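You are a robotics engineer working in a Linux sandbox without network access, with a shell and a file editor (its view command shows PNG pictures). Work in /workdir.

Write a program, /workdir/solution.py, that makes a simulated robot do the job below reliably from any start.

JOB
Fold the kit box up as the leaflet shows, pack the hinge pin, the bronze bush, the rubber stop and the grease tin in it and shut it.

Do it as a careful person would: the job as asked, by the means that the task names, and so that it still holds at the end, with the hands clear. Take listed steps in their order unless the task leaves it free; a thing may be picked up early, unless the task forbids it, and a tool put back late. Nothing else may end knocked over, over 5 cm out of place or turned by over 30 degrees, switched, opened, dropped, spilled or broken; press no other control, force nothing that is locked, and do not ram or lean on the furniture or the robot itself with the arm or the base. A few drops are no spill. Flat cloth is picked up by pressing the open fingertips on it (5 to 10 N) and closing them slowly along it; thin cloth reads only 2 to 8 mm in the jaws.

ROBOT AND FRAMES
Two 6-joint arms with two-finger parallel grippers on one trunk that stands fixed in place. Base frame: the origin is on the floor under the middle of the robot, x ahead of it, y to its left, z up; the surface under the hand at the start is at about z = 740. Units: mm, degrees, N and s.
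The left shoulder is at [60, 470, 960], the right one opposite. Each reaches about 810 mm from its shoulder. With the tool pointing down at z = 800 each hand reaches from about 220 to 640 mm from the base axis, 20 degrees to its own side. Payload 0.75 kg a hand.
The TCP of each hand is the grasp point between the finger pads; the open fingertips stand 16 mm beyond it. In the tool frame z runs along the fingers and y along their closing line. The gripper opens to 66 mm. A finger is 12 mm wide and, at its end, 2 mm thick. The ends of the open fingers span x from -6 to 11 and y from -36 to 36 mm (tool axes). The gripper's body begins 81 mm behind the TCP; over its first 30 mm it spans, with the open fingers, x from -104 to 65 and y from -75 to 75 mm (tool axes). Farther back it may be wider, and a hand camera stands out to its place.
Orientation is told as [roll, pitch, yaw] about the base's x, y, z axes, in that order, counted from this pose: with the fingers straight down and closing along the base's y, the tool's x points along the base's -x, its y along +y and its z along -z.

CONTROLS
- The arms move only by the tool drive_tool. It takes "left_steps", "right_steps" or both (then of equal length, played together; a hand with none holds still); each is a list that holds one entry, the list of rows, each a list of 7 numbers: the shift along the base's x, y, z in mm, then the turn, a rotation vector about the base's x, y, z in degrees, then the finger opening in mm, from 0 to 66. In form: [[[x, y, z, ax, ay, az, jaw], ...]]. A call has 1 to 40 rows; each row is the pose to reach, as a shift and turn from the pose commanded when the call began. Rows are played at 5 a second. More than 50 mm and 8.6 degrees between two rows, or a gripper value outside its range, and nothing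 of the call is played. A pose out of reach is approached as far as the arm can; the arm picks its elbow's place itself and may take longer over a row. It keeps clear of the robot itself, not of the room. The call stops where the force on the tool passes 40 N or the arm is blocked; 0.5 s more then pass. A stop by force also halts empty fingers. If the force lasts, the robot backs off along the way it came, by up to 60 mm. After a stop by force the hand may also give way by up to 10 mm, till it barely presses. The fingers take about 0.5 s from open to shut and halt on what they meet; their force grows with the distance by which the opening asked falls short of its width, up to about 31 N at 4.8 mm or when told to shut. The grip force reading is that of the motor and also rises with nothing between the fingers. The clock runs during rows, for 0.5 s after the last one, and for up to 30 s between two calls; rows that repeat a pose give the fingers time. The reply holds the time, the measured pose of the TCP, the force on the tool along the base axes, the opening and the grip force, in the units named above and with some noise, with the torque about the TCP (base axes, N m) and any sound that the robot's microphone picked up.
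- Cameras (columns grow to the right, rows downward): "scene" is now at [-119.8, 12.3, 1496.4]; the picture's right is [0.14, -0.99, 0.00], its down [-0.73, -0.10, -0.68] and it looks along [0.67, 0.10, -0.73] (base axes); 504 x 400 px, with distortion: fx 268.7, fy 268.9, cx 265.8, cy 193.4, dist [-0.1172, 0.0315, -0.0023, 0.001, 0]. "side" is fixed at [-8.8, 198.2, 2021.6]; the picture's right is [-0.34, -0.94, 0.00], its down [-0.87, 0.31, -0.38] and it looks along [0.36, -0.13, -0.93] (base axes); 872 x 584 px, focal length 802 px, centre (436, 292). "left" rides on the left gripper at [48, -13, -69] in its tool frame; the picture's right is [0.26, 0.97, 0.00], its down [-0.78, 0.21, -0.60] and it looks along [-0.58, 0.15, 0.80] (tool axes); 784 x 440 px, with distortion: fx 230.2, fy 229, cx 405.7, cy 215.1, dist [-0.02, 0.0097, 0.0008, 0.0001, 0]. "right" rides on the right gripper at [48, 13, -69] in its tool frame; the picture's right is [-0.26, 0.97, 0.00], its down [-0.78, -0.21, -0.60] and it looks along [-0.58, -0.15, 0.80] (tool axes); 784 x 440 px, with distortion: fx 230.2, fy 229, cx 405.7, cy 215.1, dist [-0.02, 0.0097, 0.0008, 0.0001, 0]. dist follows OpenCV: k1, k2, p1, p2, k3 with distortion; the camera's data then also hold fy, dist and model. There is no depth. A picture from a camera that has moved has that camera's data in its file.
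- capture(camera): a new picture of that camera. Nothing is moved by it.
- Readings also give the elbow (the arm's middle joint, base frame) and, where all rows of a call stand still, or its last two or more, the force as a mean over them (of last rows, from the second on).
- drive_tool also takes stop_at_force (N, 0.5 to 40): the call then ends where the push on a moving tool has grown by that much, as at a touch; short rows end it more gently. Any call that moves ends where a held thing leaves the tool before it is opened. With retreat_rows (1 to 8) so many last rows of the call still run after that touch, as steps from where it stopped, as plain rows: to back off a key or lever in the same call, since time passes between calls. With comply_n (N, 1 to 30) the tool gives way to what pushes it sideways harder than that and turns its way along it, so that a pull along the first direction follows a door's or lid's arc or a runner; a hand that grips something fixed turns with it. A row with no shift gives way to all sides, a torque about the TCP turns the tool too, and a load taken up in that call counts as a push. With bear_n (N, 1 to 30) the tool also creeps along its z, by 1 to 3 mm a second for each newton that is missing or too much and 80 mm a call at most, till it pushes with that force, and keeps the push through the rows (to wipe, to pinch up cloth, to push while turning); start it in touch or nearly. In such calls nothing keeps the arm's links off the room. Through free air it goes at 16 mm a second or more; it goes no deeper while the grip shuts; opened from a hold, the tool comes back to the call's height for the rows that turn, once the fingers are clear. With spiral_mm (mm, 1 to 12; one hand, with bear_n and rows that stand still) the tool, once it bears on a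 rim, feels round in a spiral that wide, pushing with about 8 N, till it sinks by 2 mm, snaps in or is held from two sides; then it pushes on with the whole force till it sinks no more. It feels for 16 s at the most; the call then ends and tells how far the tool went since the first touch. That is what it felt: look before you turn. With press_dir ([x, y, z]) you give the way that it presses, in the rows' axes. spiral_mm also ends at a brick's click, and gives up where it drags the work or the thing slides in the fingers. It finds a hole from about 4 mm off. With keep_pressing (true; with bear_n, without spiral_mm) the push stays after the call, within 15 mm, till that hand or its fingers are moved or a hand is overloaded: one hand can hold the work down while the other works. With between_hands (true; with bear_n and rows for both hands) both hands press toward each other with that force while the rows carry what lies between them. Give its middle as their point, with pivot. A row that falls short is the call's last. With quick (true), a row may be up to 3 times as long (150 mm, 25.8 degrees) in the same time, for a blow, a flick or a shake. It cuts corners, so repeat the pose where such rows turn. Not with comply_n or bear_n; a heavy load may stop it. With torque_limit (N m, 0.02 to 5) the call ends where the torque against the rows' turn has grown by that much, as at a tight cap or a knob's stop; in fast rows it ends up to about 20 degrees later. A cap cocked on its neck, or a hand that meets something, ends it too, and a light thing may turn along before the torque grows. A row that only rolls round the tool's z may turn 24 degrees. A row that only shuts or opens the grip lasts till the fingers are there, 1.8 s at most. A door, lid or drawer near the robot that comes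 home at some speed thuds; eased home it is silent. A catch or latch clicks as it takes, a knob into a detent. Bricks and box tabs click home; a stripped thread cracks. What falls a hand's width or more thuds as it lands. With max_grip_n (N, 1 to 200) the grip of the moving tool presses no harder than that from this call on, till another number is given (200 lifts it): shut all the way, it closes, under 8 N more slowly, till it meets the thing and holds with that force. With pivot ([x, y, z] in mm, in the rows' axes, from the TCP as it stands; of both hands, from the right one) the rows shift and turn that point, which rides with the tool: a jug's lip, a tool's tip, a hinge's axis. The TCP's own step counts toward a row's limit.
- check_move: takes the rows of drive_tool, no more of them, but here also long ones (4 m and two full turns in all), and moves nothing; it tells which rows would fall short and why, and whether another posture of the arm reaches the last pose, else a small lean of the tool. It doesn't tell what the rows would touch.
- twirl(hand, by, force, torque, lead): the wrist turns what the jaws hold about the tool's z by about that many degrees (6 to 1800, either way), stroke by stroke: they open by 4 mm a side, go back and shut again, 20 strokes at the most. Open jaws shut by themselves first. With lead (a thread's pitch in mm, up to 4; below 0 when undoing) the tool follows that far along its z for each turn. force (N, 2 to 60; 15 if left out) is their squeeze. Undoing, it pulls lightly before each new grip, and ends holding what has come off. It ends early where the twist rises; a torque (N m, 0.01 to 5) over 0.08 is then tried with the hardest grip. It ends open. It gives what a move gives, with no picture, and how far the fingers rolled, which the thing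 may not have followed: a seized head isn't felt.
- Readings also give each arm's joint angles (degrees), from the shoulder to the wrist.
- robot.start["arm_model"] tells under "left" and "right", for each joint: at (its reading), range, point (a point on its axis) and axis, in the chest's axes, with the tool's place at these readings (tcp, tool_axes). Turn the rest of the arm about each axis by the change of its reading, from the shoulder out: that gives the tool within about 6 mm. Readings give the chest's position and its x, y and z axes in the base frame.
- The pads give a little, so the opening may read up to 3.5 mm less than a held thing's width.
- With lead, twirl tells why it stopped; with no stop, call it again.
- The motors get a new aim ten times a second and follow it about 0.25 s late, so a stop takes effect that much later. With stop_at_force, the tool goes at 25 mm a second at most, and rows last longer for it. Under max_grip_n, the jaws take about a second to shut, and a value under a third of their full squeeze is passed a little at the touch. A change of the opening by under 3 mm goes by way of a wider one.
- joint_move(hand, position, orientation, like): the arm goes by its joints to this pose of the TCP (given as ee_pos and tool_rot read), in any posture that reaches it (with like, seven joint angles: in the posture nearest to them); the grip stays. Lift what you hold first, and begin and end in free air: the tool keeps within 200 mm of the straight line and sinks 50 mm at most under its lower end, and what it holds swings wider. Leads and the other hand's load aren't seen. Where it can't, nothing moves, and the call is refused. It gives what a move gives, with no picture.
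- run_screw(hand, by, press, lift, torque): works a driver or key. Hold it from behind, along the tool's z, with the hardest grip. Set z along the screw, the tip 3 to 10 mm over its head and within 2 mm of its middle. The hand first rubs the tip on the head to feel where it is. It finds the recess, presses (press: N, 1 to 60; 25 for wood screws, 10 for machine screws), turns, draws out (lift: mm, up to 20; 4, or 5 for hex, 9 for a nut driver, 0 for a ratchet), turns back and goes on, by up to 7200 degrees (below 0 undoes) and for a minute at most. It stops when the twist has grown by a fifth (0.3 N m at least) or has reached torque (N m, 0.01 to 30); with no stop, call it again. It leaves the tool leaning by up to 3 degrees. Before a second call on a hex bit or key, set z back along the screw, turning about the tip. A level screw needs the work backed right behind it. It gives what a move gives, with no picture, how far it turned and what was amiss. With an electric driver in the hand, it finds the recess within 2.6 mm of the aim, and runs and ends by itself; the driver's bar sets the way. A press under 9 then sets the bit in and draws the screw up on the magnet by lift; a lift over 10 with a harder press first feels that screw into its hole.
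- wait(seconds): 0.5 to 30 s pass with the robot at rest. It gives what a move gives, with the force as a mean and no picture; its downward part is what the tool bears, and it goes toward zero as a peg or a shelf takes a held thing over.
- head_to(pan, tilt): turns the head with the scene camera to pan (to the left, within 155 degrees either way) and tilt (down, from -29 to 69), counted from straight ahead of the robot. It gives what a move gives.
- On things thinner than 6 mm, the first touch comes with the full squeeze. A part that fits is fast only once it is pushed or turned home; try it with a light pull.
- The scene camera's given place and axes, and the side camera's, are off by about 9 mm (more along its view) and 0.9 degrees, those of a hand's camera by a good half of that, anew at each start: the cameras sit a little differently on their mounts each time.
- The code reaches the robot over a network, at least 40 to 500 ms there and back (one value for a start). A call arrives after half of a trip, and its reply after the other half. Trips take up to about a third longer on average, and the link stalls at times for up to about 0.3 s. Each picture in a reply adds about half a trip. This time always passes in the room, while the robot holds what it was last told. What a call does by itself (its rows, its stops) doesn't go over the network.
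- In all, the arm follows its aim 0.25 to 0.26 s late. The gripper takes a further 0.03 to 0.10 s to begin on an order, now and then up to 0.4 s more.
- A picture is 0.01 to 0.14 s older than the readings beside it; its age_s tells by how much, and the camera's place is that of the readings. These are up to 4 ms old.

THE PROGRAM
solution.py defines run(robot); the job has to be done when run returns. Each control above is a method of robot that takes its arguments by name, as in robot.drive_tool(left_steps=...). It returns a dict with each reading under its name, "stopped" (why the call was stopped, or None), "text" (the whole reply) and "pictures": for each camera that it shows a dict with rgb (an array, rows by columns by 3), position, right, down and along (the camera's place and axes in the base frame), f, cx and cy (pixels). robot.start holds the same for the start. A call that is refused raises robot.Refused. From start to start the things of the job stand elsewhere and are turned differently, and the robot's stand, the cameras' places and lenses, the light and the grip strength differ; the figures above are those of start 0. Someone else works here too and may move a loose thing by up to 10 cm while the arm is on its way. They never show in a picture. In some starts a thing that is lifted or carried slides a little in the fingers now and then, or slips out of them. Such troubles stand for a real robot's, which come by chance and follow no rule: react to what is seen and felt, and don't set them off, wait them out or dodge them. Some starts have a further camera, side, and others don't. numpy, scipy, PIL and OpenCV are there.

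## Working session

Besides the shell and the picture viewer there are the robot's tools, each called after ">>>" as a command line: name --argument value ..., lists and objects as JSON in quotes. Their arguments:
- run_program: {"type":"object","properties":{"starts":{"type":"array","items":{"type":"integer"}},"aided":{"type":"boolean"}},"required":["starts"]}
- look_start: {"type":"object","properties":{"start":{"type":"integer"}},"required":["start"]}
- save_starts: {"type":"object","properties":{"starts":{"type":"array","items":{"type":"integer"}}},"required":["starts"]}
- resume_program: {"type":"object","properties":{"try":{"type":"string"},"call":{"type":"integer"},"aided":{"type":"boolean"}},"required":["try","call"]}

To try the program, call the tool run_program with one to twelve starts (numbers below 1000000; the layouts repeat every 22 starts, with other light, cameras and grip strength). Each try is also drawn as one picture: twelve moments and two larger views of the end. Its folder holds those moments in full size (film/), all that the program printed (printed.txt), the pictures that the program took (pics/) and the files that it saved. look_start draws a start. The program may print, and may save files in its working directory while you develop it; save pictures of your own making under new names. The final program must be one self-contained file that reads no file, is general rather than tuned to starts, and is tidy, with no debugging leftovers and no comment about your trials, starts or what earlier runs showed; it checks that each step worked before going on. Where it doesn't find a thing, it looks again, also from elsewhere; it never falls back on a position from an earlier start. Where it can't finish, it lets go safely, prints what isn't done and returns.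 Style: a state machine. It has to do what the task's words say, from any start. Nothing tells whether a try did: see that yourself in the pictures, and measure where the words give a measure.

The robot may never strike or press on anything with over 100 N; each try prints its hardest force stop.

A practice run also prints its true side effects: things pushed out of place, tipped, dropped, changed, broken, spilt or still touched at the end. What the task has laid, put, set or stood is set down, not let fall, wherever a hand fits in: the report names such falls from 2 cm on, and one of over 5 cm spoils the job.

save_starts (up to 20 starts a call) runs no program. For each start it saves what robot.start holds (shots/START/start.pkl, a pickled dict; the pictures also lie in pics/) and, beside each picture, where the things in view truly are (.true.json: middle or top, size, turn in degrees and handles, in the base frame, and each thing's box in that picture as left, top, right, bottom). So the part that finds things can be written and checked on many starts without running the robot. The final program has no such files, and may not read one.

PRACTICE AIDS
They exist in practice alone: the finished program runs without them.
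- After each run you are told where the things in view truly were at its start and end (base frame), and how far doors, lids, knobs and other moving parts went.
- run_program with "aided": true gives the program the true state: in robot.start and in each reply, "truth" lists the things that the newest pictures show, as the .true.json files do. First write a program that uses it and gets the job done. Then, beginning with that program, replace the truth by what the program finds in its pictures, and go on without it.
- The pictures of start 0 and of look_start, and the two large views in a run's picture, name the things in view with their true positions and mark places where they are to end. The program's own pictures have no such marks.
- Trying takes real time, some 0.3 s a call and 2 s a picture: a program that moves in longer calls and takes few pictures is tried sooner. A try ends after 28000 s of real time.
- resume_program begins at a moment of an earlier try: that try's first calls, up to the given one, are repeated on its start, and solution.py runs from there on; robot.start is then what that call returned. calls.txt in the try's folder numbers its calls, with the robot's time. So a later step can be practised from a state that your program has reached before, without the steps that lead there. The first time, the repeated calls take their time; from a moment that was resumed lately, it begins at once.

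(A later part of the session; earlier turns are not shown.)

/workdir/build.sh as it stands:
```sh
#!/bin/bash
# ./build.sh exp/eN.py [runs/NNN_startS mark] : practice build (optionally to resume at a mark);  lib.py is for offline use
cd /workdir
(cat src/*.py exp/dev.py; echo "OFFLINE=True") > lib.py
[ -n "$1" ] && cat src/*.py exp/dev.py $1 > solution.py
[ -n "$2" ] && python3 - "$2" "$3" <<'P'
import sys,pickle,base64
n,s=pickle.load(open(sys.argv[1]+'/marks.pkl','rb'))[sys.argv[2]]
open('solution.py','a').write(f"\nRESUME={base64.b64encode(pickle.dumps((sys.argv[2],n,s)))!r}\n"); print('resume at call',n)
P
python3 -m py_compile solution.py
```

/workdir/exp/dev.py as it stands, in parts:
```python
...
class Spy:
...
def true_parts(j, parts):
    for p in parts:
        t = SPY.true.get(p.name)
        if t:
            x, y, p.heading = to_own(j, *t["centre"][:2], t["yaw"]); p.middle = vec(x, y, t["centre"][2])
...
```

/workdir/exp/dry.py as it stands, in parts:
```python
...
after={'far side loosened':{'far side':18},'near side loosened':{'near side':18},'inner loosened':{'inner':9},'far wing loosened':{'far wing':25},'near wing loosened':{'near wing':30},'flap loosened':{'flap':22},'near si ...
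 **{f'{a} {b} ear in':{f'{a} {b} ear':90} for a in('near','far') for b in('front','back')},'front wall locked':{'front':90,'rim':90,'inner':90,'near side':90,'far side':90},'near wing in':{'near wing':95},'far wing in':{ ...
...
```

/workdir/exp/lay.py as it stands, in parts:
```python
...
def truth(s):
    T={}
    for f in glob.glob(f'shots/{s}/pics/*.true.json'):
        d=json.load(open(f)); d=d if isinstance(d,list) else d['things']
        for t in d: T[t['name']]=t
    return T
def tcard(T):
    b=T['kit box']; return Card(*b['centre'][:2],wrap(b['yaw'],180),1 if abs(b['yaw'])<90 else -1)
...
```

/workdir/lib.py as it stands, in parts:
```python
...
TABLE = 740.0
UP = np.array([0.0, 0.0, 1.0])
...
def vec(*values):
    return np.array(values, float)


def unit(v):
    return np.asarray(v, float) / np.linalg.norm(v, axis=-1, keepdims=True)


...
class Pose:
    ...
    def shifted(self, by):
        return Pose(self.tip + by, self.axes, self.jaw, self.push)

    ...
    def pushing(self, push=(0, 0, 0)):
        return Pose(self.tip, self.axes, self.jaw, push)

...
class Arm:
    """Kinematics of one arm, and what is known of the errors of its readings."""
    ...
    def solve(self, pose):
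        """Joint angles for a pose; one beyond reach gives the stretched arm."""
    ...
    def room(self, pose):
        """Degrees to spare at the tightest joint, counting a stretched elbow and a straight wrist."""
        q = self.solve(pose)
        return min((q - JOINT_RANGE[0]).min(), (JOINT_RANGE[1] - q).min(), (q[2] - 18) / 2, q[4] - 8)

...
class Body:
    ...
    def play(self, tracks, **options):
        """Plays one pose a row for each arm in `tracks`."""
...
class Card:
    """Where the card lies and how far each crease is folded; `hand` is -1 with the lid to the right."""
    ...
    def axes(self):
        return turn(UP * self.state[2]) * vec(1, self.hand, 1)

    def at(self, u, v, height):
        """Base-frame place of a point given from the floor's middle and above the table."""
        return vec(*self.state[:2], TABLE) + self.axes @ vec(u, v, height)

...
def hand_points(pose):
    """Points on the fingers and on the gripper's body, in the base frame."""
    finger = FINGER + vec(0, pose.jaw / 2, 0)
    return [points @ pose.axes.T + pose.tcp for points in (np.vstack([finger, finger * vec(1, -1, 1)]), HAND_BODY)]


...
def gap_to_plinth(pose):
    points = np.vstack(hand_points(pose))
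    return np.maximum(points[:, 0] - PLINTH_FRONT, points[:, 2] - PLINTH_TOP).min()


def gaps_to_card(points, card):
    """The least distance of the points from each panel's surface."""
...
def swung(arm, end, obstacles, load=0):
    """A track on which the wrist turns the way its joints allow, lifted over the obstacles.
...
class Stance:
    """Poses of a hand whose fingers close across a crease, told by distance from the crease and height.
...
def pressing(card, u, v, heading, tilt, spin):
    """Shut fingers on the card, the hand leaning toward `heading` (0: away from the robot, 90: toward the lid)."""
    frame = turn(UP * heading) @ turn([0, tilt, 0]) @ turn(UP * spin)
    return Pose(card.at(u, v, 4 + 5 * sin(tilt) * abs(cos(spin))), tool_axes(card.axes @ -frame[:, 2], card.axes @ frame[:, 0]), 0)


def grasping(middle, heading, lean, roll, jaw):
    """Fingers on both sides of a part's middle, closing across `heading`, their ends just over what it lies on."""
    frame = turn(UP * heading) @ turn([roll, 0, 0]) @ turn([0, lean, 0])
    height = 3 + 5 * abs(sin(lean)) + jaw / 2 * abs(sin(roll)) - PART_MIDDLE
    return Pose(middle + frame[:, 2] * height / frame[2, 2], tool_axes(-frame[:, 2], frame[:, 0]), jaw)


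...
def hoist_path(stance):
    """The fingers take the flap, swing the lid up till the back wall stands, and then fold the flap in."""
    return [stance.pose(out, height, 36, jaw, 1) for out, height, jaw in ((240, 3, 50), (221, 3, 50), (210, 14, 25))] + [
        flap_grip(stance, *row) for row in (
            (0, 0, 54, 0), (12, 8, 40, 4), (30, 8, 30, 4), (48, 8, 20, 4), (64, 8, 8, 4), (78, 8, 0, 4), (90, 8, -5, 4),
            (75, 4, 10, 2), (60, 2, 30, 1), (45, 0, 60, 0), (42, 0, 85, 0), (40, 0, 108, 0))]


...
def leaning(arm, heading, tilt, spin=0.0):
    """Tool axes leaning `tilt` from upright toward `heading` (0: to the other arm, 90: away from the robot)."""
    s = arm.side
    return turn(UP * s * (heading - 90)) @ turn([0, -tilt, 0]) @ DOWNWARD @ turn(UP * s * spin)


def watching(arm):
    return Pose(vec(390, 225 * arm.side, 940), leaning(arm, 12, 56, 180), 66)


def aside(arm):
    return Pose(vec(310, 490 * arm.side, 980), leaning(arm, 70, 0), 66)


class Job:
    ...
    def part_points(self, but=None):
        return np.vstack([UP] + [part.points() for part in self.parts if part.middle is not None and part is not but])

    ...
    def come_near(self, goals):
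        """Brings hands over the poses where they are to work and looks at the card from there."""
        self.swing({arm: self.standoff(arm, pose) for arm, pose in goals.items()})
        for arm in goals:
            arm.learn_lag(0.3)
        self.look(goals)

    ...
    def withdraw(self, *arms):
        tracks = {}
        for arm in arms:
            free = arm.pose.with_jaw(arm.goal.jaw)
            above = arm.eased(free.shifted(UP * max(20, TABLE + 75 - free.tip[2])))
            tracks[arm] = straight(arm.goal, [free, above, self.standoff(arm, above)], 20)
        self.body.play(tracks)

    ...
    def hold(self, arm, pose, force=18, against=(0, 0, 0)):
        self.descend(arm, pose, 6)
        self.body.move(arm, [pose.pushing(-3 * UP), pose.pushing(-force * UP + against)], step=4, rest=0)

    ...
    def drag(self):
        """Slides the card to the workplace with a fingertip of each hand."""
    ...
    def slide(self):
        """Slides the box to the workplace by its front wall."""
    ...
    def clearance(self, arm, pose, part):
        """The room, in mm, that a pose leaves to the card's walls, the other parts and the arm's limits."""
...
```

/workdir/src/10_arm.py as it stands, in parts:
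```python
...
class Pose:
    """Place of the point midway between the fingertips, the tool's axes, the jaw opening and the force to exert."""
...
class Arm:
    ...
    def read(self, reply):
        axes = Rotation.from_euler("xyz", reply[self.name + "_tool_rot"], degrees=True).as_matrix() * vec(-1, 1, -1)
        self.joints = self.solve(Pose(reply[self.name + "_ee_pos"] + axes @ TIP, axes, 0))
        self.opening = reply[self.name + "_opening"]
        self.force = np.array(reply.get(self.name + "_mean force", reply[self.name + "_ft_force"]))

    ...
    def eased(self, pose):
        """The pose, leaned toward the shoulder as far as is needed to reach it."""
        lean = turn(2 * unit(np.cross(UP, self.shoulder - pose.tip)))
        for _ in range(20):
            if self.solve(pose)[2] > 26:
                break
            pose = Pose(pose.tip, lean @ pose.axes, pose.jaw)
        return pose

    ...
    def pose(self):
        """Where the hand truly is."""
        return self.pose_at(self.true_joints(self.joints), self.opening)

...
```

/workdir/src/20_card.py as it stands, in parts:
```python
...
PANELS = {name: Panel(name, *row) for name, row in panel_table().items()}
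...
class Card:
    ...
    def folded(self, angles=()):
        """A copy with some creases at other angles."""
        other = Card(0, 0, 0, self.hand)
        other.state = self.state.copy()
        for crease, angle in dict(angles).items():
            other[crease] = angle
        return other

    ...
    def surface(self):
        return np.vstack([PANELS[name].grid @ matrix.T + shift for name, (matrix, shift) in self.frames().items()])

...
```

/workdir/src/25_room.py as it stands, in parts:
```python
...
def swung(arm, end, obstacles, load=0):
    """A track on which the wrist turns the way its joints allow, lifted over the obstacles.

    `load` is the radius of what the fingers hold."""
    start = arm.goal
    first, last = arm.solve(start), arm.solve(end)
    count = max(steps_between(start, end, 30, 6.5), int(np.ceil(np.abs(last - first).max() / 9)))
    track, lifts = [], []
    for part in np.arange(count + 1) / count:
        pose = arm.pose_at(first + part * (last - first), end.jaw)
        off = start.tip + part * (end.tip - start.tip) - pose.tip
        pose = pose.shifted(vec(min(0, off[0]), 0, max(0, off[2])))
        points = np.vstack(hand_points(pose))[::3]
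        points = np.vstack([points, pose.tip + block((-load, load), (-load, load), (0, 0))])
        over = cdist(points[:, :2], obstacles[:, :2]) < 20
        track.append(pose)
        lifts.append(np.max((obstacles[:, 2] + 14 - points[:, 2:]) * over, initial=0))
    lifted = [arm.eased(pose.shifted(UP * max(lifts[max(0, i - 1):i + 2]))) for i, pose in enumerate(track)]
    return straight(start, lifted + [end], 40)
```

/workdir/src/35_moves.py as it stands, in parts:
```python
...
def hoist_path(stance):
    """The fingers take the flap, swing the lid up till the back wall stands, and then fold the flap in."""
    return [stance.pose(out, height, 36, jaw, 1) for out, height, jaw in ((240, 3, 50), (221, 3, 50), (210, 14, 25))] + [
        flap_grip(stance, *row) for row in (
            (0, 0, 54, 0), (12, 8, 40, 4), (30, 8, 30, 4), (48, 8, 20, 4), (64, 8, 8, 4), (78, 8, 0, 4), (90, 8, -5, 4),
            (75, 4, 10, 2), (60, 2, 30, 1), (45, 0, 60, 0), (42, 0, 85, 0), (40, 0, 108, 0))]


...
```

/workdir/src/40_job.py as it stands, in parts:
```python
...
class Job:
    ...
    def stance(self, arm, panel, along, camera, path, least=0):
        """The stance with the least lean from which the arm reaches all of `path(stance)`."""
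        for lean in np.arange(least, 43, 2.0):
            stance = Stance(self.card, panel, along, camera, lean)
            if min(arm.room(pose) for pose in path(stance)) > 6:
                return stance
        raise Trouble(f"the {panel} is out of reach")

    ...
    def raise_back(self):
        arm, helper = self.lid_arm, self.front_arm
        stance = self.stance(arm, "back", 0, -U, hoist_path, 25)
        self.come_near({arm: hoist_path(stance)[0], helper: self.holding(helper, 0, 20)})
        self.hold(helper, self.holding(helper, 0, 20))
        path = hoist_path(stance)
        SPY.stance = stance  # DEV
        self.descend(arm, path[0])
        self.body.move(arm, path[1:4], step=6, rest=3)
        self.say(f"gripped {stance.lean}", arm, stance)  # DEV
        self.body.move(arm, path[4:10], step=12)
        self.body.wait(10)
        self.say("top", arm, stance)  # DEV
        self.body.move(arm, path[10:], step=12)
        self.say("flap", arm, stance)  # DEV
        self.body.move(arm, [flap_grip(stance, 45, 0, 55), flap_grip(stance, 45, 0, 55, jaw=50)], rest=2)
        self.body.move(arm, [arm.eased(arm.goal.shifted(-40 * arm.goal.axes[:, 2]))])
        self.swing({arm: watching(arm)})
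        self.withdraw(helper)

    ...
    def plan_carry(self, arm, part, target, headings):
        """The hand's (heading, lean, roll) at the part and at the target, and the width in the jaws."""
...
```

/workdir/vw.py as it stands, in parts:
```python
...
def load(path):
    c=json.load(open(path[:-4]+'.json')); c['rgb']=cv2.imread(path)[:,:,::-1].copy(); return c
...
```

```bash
s=s[:a]+'''def to_own(j, x, y, yaw):
    dx, dy, dyaw = j.frame_error
    return np.r_[(turn(UP * dyaw) @ vec(x, y, 0))[:2] + (dx, dy), yaw + dyaw]
def true_parts(j, parts):
    for p in parts:
        t = SPY.true.get(p.name)
        if t:
            x, y, p.heading = to_own(j, *t["centre"][:2], t["yaw"]); p.middle = vec(x, y, t["centre"][2])
def _look(j, arms, whole=False):
    SPY.looks = SPY.__dict__.get("looks", 0) + 1; fresh = {}
    for name in ["scene"] + [a.name for a in arms]: j.picture(name); fresh.update(SPY.fresh)
    c = true_card(fresh, j.card); c.state[:3] = to_own(j, *c.state[:3]); SPY.fresh = fresh
    j.card.state[:] = c.state
    if whole: true_parts(j, j.parts)
def _look_at_part(j, part, arm):
    SPY.looks += 1; j.picture(arm.name); true_parts(j, [part])
def frame_error(j):
    c = true_card(SPY.true, j.card); dyaw = j.card.state[2] - c.state[2]
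    j.frame_error = (*(j.card.state[:2] - (turn(UP * dyaw) @ vec(*c.state[:2], 0))[:2]), dyaw)
if not hasattr(Job, "look"): Job.look = _look
if not hasattr(Job, "look_at_part"): Job.look_at_part = _look_at_part
'''
open('/workdir/exp/dev.py','w').write(s)
P
cat > exp/full.py <<'E'
def short(goal): return "".join(w[:2] for w in goal.split()[:3])
def run(robot):
    j = Job(Spy(robot)); t0 = time.time()
    try:
        at = restore(j)
        if not at: j.survey(); j.watch()
        states, tries = work_states(j), 0
        if at:
            states, tries = states[[short(s.goal) for s in states].index(at[:-1]):], int(at[-1]); j.body.wait(0.5)
        while states:
            s = states[0]
            if s.reached(): states, tries = states[1:], 0; continue
            mark(j, short(s.goal) + str(tries))
            if tries == min(s.tries, MOST if s.tries == 3 else 9) or short(s.goal) == UNTIL: note("STOP at", SPY.tag); break
            tries += 1; n = SPY.n
            try: s.act()
            except (Trouble, robot.Refused) as e: note("TROUBLE", e); j.let_go()
            j.watch(); note(f"== {SPY.tag}@{n}", SPY.tell(j.card.hand, True))
        else: mark(j, "end0"); j.body.wait(20); j.look([])
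        note("END", f"t={SPY.t:.0f} real={time.time() - t0:.0f}", SPY.tell(j.card.hand))
    except Exception: note(traceback.format_exc(limit=-3)[-400:])
    finally: SPY.save()
UNTIL = None; MOST = 2
E
cat > exp/dry.py <<'E'
"""Kinematic dry run: reach and clearances per state. usage: dry.py START [-v]"""
import sys; sys.path.insert(0,'.'); sys.path.insert(0,'exp')
import lib, time
from lib import *
from lay import truth,tcard
lib.note=lambda *a:None
W={}
def play(s,tracks,**o):
    for i in range(max(map(len,tracks.values()))):
        for a,t in tracks.items():
            a.goal=p=t[min(i,len(t)-1)]; q=a.solve(p); jump=np.abs(q-a.joints).max(); a.aim=a.joints=q; a.opening=max(p.jaw,20)
            body=hand_points(p)[1]; g=gaps_to_card(body,j.card); ends=[x.goal for x in s.arms]
            for k,v in (('room',a.room(p)),('jump',40-jump),('plinth',gap_to_plinth(p)),('table',body[:,2].min()-TABLE),('card',min(g.values())),('hands',gap_between(*ends)-10 if np.linalg.norm(ends[0].tip-ends[1].tip)<350 else 99)):
                if v<W.get(k,(1e9,))[0]: W[k]=(round(v),a.name[0],((p.tip-j.card.at(0,0,0))@j.card.axes).round().astype(int).tolist())
Body.play=play; Body.go=lambda s,a,p:play(s,{a:[p]}); Body.wait=lambda s,t:None; Job.look=lambda s,*a:None; Job.look_at_part=Job.say=lambda *a:None; Spy.trace=lambda *a:None
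after={'far side loosened':{'far side':18},'near side loosened':{'near side':18},'inner loosened':{'inner':9},'far wing loosened':{'far wing':25},'near wing loosened':{'near wing':30},'flap loosened':{'flap':22},'near side up':{'near side':83},'far side up':{'far side':83},
 **{f'{a} {b} ear in':{f'{a} {b} ear':90} for a in('near','far') for b in('front','back')},'front wall locked':{'front':90,'rim':90,'inner':90,'near side':90,'far side':90},'near wing in':{'near wing':95},'far wing in':{'far wing':95},'back wall up and flap in':{'back':44,'flap':52}}
V_='-v' in sys.argv
for n in [int(a) for a in sys.argv[1:] if a.isdigit()]:
    class R:
        start=pickle.load(open(f'shots/{n}/start.pkl','rb')); Refused=Exception
    j=Job(Spy(R())); T=truth(n); j.card=tcard(T); j.lid_arm,j.front_arm=j.body.arms[::j.card.hand]; j.frame_error=(0,0,0); lib.SPY.true=T; true_parts(j,j.parts)
    for a in j.body.arms: a.goal=watching(a); a.joints=a.solve(a.goal)
    for s in work_states(j):
        k=0
        while not s.reached() and k<(5 if 'room' in s.goal else 1):
            k+=1; W.clear(); t=time.time()
            try:
                if V_ or 'room' in s.goal or 'packed' in s.goal: s.act()
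                else: j.bring_to_place()
                j.card.state[:]=j.card.folded(after.get(s.goal,{})).state
                if W: j.watch()
            except Trouble as e: print(n,s.goal,e)
            bad=[f"{k} {v[0]} {v[1]}{v[2]}" for k,v in W.items() if v[0]<(3 if k=='room' else 10)]
            if bad or 'room' in s.goal: print(n,s.goal,*bad)
E
./build.sh exp/full.py; time python3 exp/dry.py -v 10
```

```text
10 far wing in hands 9 l[26, 217, 15]
10 back wall up and flap in the back is out of reach
10 lid shut table 8 l[0, 196, 45] card -1 l[0, 167, 46]
real	0m11.189s
user	0m11.048s
sys	0m0.099s
```

```bash
cd /workdir; python3 - <<'P'
from lib import *
st=pickle.load(open('shots/10/start.pkl','rb'))
arm=Arm('left',st)
for x,y in((412,-52),(432,-76)):
 for lean in (25,31,37):
    s=Stance(Card(x,y,0,1),'back',0,-U,lean); P=hoist_path(s)
    print(lean,[round(arm.room(p)) for p in P],arm.solve(P[0]).round(),round(min(hand_points(p)[1][:,2].min() for p in P)-740))
P
```

```text
25 [19, 18, 17, 18, 3, 11, 30, 36, 26, 14, 28, 34, 35, 28, 17] [  23.   26.  134.  134.   27. -100.] 41
31 [22, 18, 18, 19, 2, 5, 26, 38, 29, 17, 30, 36, 38, 31, 21] [  25.   27.  137.  153.   32. -116.] 36
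37 [7, 2, 2, 4, 1, 5, 24, 37, 31, 20, 32, 38, 40, 33, 23] [  29.   28.  140.  168.   38. -127.] 29
25 [16, 14, 14, 14, 2, 13, 33, 31, 20, -3, 22, 29, 31, 22, 8] [ 25.  29. 128. 132.  24. -94.] 41
31 [20, 17, 17, 18, -1, 7, 28, 34, 23, 7, 25, 32, 33, 25, 13] [  28.   29.  131.  154.   28. -113.] 36
37 [5, 1, 1, 2, 6, 6, 26, 35, 26, 12, 27, 34, 36, 28, 17] [  31.   30.  134.  170.   34. -126.] 29
```

```bash
cd /workdir; python3 - <<'P'
def sub(f,a,b):
    s=open(f).read(); assert a in s,a; open(f,'w').write(s.replace(a,b))
sub('src/10_arm.py',"pose = Pose(pose.tip, lean @ pose.axes, pose.jaw)","pose = Pose(pose.tip, lean @ pose.axes, pose.jaw, pose.push)")
sub('src/40_job.py','''stance = self.stance(arm, "back", 0, -U, hoist_path, 25)''','''stance = Stance(self.card, "back", 0, -U, 22)''')
sub('src/40_job.py','''        path = hoist_path(stance)\n''','''        path = [arm.eased(pose) for pose in hoist_path(stance)]\n''')
sub('src/35_moves.py',"(78, 8, 0, 4), (90, 8, -5, 4)","(78, 8, -4, 4), (90, 8, -15, 4)")
P
cat > sub.py <<'E'
def sub(f,a,b):
    s=open(f).read(); assert a in s,a; open(f,'w').write(s.replace(a,b))
def between(f,a,b,new):
    s=open(f).read(); i=s.index(a); k=s.index(b,i+1) if b else len(s); open(f,'w').write(s[:i]+new+s[k:])
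E
./build.sh exp/full.py; python3 exp/dry.py -v 6; (python3 exp/dry.py 0 1 2 3 4 5 7 8 9 10 11 > /tmp/a.txt &  python3 exp/dry.py 12 13 14 15 16 17 18 19 20 21 > /tmp/b.txt; wait); cat /tmp/a.txt /tmp/b.txt
```

```text
6 far wing in hands 9 r[26, 217, 15]
6 back wall up and flap in card 5 l[0, 20, 4]
6 lid shut table 8 r[0, 196, 45] card -1 r[0, 60, 63]
0 room made for folding
0 room made for folding
0 grease tin packed card -1 l[-2, 285, 94]
2 room made for folding
2 room made for folding
3 room made for folding
3 rubber stop packed card 4 l[-80, 302, 78]
3 grease tin packed card 8 l[1, 291, 82]
4 room made for folding
4 room made for folding
5 hinge pin packed card 9 r[-25, 29, 8]
7 rubber stop packed card 0 l[-24, 306, 73]
7 grease tin packed card 3 l[146, 217, 100]
8 room made for folding
8 grease tin packed card 7 l[113, 273, 88]
10 grease tin packed card 1 l[52, 284, 90]
11 grease tin packed card -1 l[-29, 275, 93]
12 rubber stop packed card 1 l[27, 294, 67]
12 grease tin packed card -1 l[-44, 288, 99]
13 room made for folding
14 rubber stop packed card 5 l[56, 291, 81]
15 grease tin packed card 5 l[143, 160, 102]
16 room made for folding
16 far side loosened room -3 r[33, 73, 4]
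16 rubber stop packed card 9 l[7, 103, 95]
17 rubber stop packed card 1 l[-168, 336, 32]
17 grease tin packed card 0 l[-26, 286, 98]
18 room made for folding
18 far side loosened room 2 l[0, 170, 4]
19 grease tin packed card 3 l[142, 234, 100]
20 grease tin packed card 3 l[64, 286, 90]
21 room made for folding
21 grease tin packed card 4 l[143, 219, 99]
```

```bash
cd /workdir; python3 - <<'P'
from sub import *
between('src/40_job.py','    def drag(self)','    def slide(self)','''    def drag(self):
        """Slides the card to the workplace with a fingertip of each hand."""
        arms = self.body.arms

        def touch(arm):
            spot = self.card.at(0, 170 if arm is self.lid_arm else -10, 4)
            return arm.eased(Pose(spot, leaning(arm, 0, 25, 90), 0))

        self.come_near({arm: touch(arm) for arm in arms})
        for arm in arms:
            self.hold(arm, touch(arm), 7)
        start = self.card.state[:3].copy()
        count = int(np.abs((self.workplace - start) * vec(1, 1, 3)).max() / 7) + 2
        tracks = {arm: [arm.goal] for arm in arms}
        for part in np.arange(1, count + 1) / count:
            self.card.state[:3] = start + part * (self.workplace - start)
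            for arm, track in tracks.items():
                track.append(touch(arm).pushing(2 * unit(touch(arm).tip - track[-1].tip) - 7 * UP))
        self.body.play(tracks)
        self.withdraw(*arms)

''')
between('src/40_job.py','    def clearance(self','    def plan_carry','''    def clearance(self, arm, pose, part):
        """The room, in mm, that a hand coming down on a pose leaves to the card, the other parts and the arm's limits."""
        room = min(arm.room(pose), arm.room(pose.shifted(30 * UP)))
        if room < 5:
            return room - 50
        fingers, palm = hand_points(pose)
        palm = np.vstack([palm + UP * height for height in (0, 30, 60, 90)])
        return min(*gaps_to_card(fingers[fingers[:, 2] > TABLE + 18], self.card).values(),
                   min(gaps_to_card(palm, self.card).values()) - 12, gap_to_plinth(pose) - 15, 2 * room - 4,
                   cdist(fingers, self.part_points(but=part)).min() - 2, 12) + min(room, 40) / 40

''')
P
./build.sh exp/full.py; python3 - <<'P'
from lib import *
st=pickle.load(open('shots/10/start.pkl','rb'))
for n,s in(('left',1),('right',-1)):
    a=Arm(n,st); print(np.abs(leaning(a,0,25,90)-pressing(Card(0,0,0,1),0,0,90*s,25,90*s).axes).max(), a.solve(watching(a)).round(), watching(a).axes[:,0], watching(a).axes[:,2], a.solve(aside(a)).round())
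P
(python3 exp/dry.py 0 1 2 3 4 5 7 8 9 10 11 > /tmp/a.txt &  python3 exp/dry.py 12 13 14 15 16 17 18 19 20 21 > /tmp/b.txt; wait); cat /tmp/a.txt /tmp/b.txt | grep -v "folding$"
```

```text
2.0 [ 13.   3. 128.  76.  51.  61.] [ 0.1 -0.5  0.8] [ 0.2 -0.8 -0.6] [ -4. -18. 121.  -0.  77. -24.]
2.0 [ 13.   3. 128.  76.  51.  61.] [0.1 0.5 0.8] [ 0.2  0.8 -0.6] [ -4. -18. 121.   0.  77. -24.]
0 far side loosened room 1 l[47, 182, 4]
0 rubber stop packed card 2 l[36, 281, 87]
0 grease tin packed card 3 l[0, 278, 97]
1 far side loosened room 0 l[0, -10, 4]
2 far side loosened room -5 r[0, 170, 75] jump -318 r[-15, 188, 4]
3 far side loosened room -5 l[16, 209, 4] jump -319 l[14, 202, 4]
3 rubber stop packed card -1 l[-78, 285, 69]
3 grease tin packed card 5 l[0, 303, 69]
4 far side loosened room -5 r[35, 214, 4] jump -319 r[35, 214, 4]
4 bronze bush packed card -1 r[-58, 314, 99]
5 far side loosened room -1 l[0, -10, 4]
5 hinge pin packed card 0 r[175, 160, 102]
5 bronze bush packed card 4 r[47, 287, 143]
7 far side loosened room 1 l[0, 170, 4]
7 rubber stop packed card -1 l[-24, 288, 68]
7 grease tin packed card 1 l[158, 238, 76]
8 far side loosened room 1 l[0, 170, 4]
8 rubber stop packed card 7 l[-33, 105, 134]
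9 far side loosened room -5 l[-18, 195, 4] jump -319 l[-16, 192, 4]
9 rubber stop packed card 0 l[-74, 293, 69]
10 far side loosened room 1 l[0, 170, 4]
10 rubber stop packed card 2 l[-61, 278, 69]
10 grease tin packed card 9 l[55, 300, 99]
11 far side loosened room 1 l[0, 170, 4]
11 rubber stop packed card 7 l[-33, 105, 134]
11 grease tin packed card -1 l[-28, 275, 97]
12 far side loosened room 1 l[5, 170, 4]
12 rubber stop packed card 7 l[-33, 105, 134]
12 grease tin packed card 2 l[-41, 281, 100]
13 far side loosened room 1 l[0, 170, 4]
13 rubber stop packed card 7 l[-33, 105, 134]
14 far side loosened room -3 l[0, 170, 4]
14 rubber stop packed card 7 l[-33, 105, 134]
15 far side loosened room -5 l[8, 203, 4] jump -319 l[8, 203, 4]
15 rubber stop packed card 7 l[-33, 105, 134]
15 grease tin packed card 4 l[156, 179, 108]
16 far side loosened room -5 l[0, 170, 75] jump -319 l[0, 170, 75]
16 rubber stop packed card 7 l[-33, 105, 134]
16 grease tin packed card 4 l[-7, 292, 89]
17 far side loosened room 1 l[0, 170, 4]
17 grease tin packed card 0 l[-26, 286, 100]
18 far side loosened room -5 r[0, -10, 10] jump -320 r[0, -10, 7]
18 rubber stop packed card 7 l[-33, 105, 134]
19 far side loosened room -5 l[0, 170, 10] jump -319 l[-37, 187, 4]
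19 rubber stop packed card 7 l[-33, 105, 134]
19 grease tin packed card 1 l[148, 246, 76]
20 far side loosened room -5 l[-10, 196, 4] jump -319 l[-10, 196, 4]
20 rubber stop packed card 2 l[114, 289, 68]
20 grease tin packed card -1 l[66, 302, 75]
21 far side loosened room -2 r[46, -99, 4]
21 rubber stop packed card 7 l[-33, 105, 134]
21 grease tin packed card -1 l[147, 225, 77]
```

```bash
cd /workdir; sed -i 's/leaning(arm, 0, 25, 90), 0))/leaning(arm, 0, 25, -90), 0))/' src/40_job.py; ./build.sh exp/full.py; cat > /tmp/d.py <<'P'
import sys; sys.argv=['x']; exec(open('exp/dry.py').read())
class R:
    start=pickle.load(open(f'shots/7/start.pkl','rb')); Refused=Exception
j=Job(Spy(R())); T=truth(7); j.card=tcard(T); j.lid_arm,j.front_arm=j.body.arms; j.frame_error=(0,0,0); lib.SPY.true=T; true_parts(j,j.parts)
j.card.state[:3]=j.workplace
for v in after.values(): j.card=j.card.folded(v)
a=j.body.left; a.goal=watching(a); p=j.parts[2]
pick,put,w=j.plan_carry(a,p,j.card.at(-38,23,13),range(0,360,20)); print(pick,put,p.middle)
obs=j.card.surface(); obs=obs[obs[:,2]>755]
for q in swung(a,grasping(p.middle+70*UP,*pick,66),obs): print((q.tip-j.card.at(0,0,0)).round(),q.axes[:,2],q.axes[:,0],round(min(gaps_to_card(hand_points(q)[1],j.card).values())))
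print(obs[:,2].max(), PANELS['lid'].grid.shape)
P
python3 /tmp/d.py
```

```text
(np.float64(-94.0), 10, 0) (80, 10, 0) [397. 404. 750.]
[-22. 277. 200.] [ 0.2 -0.8 -0.6] [ 0.1 -0.5  0.8] 136
[-32. 285. 189.] [ 0.1 -0.8 -0.6] [ 0.1 -0.6  0.8] 142
[-40. 295. 177.] [ 0.1 -0.7 -0.7] [ 0.1 -0.7  0.7] 139
[-46. 309. 166.] [ 0.  -0.6 -0.8] [ 0.1 -0.8  0.6] 134
[-50. 324. 154.] [-0.  -0.5 -0.8] [ 0.1 -0.8  0.5] 131
[-52. 341. 143.] [-0.1 -0.4 -0.9] [ 0.1 -0.9  0.4] 129
[-52. 360. 131.] [-0.1 -0.3 -0.9] [ 0.  -0.9  0.3] 130
[-50. 380. 120.] [-0.1 -0.2 -1. ] [ 0.  -1.   0.2] 133
[-44. 400. 108.] [-0.1 -0.1 -1. ] [-0.  -1.   0.1] 125
[-37. 419.  97.] [-0.1 -0.  -1. ] [-0. -1.  0.] 117
[-27. 439.  85.] [-0.   0.1 -1. ] [-0.  -1.  -0.1] 109
[-15. 457.  74.] [ 0.   0.2 -1. ] [-0.1 -1.  -0.2] 112
[-15. 457.  74.] [ 0.   0.2 -1. ] [-0.1 -1.  -0.2] 112
914.6552829428583 (212, 3)
```

```bash
cd /workdir; python3 - <<'P'
from sub import *
sub('src/25_room.py','''        points = np.vstack(hand_points(pose))[::3]
        points = np.vstack([points, pose.tip''','''        points = np.vstack([*hand_points(pose), pose.tip''')
sub('src/25_room.py','''        over = cdist(points[:, :2], obstacles[:, :2]) < 20
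        track.append(pose)
        lifts.append(np.max((obstacles[:, 2] + 14 - points[:, 2:]) * over, initial=0))''','''        over = cdist(points[:, :2], obstacles[:, :2]) < 22
        margin = np.where(points[:, 2:] > pose.tip[2] + 30, 22, 14)
        track.append(pose)
        lifts.append(np.max((obstacles[:, 2] + margin - points[:, 2:]) * over, initial=0))''')
P
./build.sh exp/full.py; (python3 exp/dry.py 0 1 2 3 4 5 7 8 9 10 11 > /tmp/a.txt &  python3 exp/dry.py 12 13 14 15 16 17 18 19 20 21 > /tmp/b.txt; wait); cat /tmp/a.txt /tmp/b.txt | grep -v "folding$"
```

```text
4 far side loosened room 0 l[0, -10, 7]
5 hinge pin packed card 9 r[-25, 29, 8]
```

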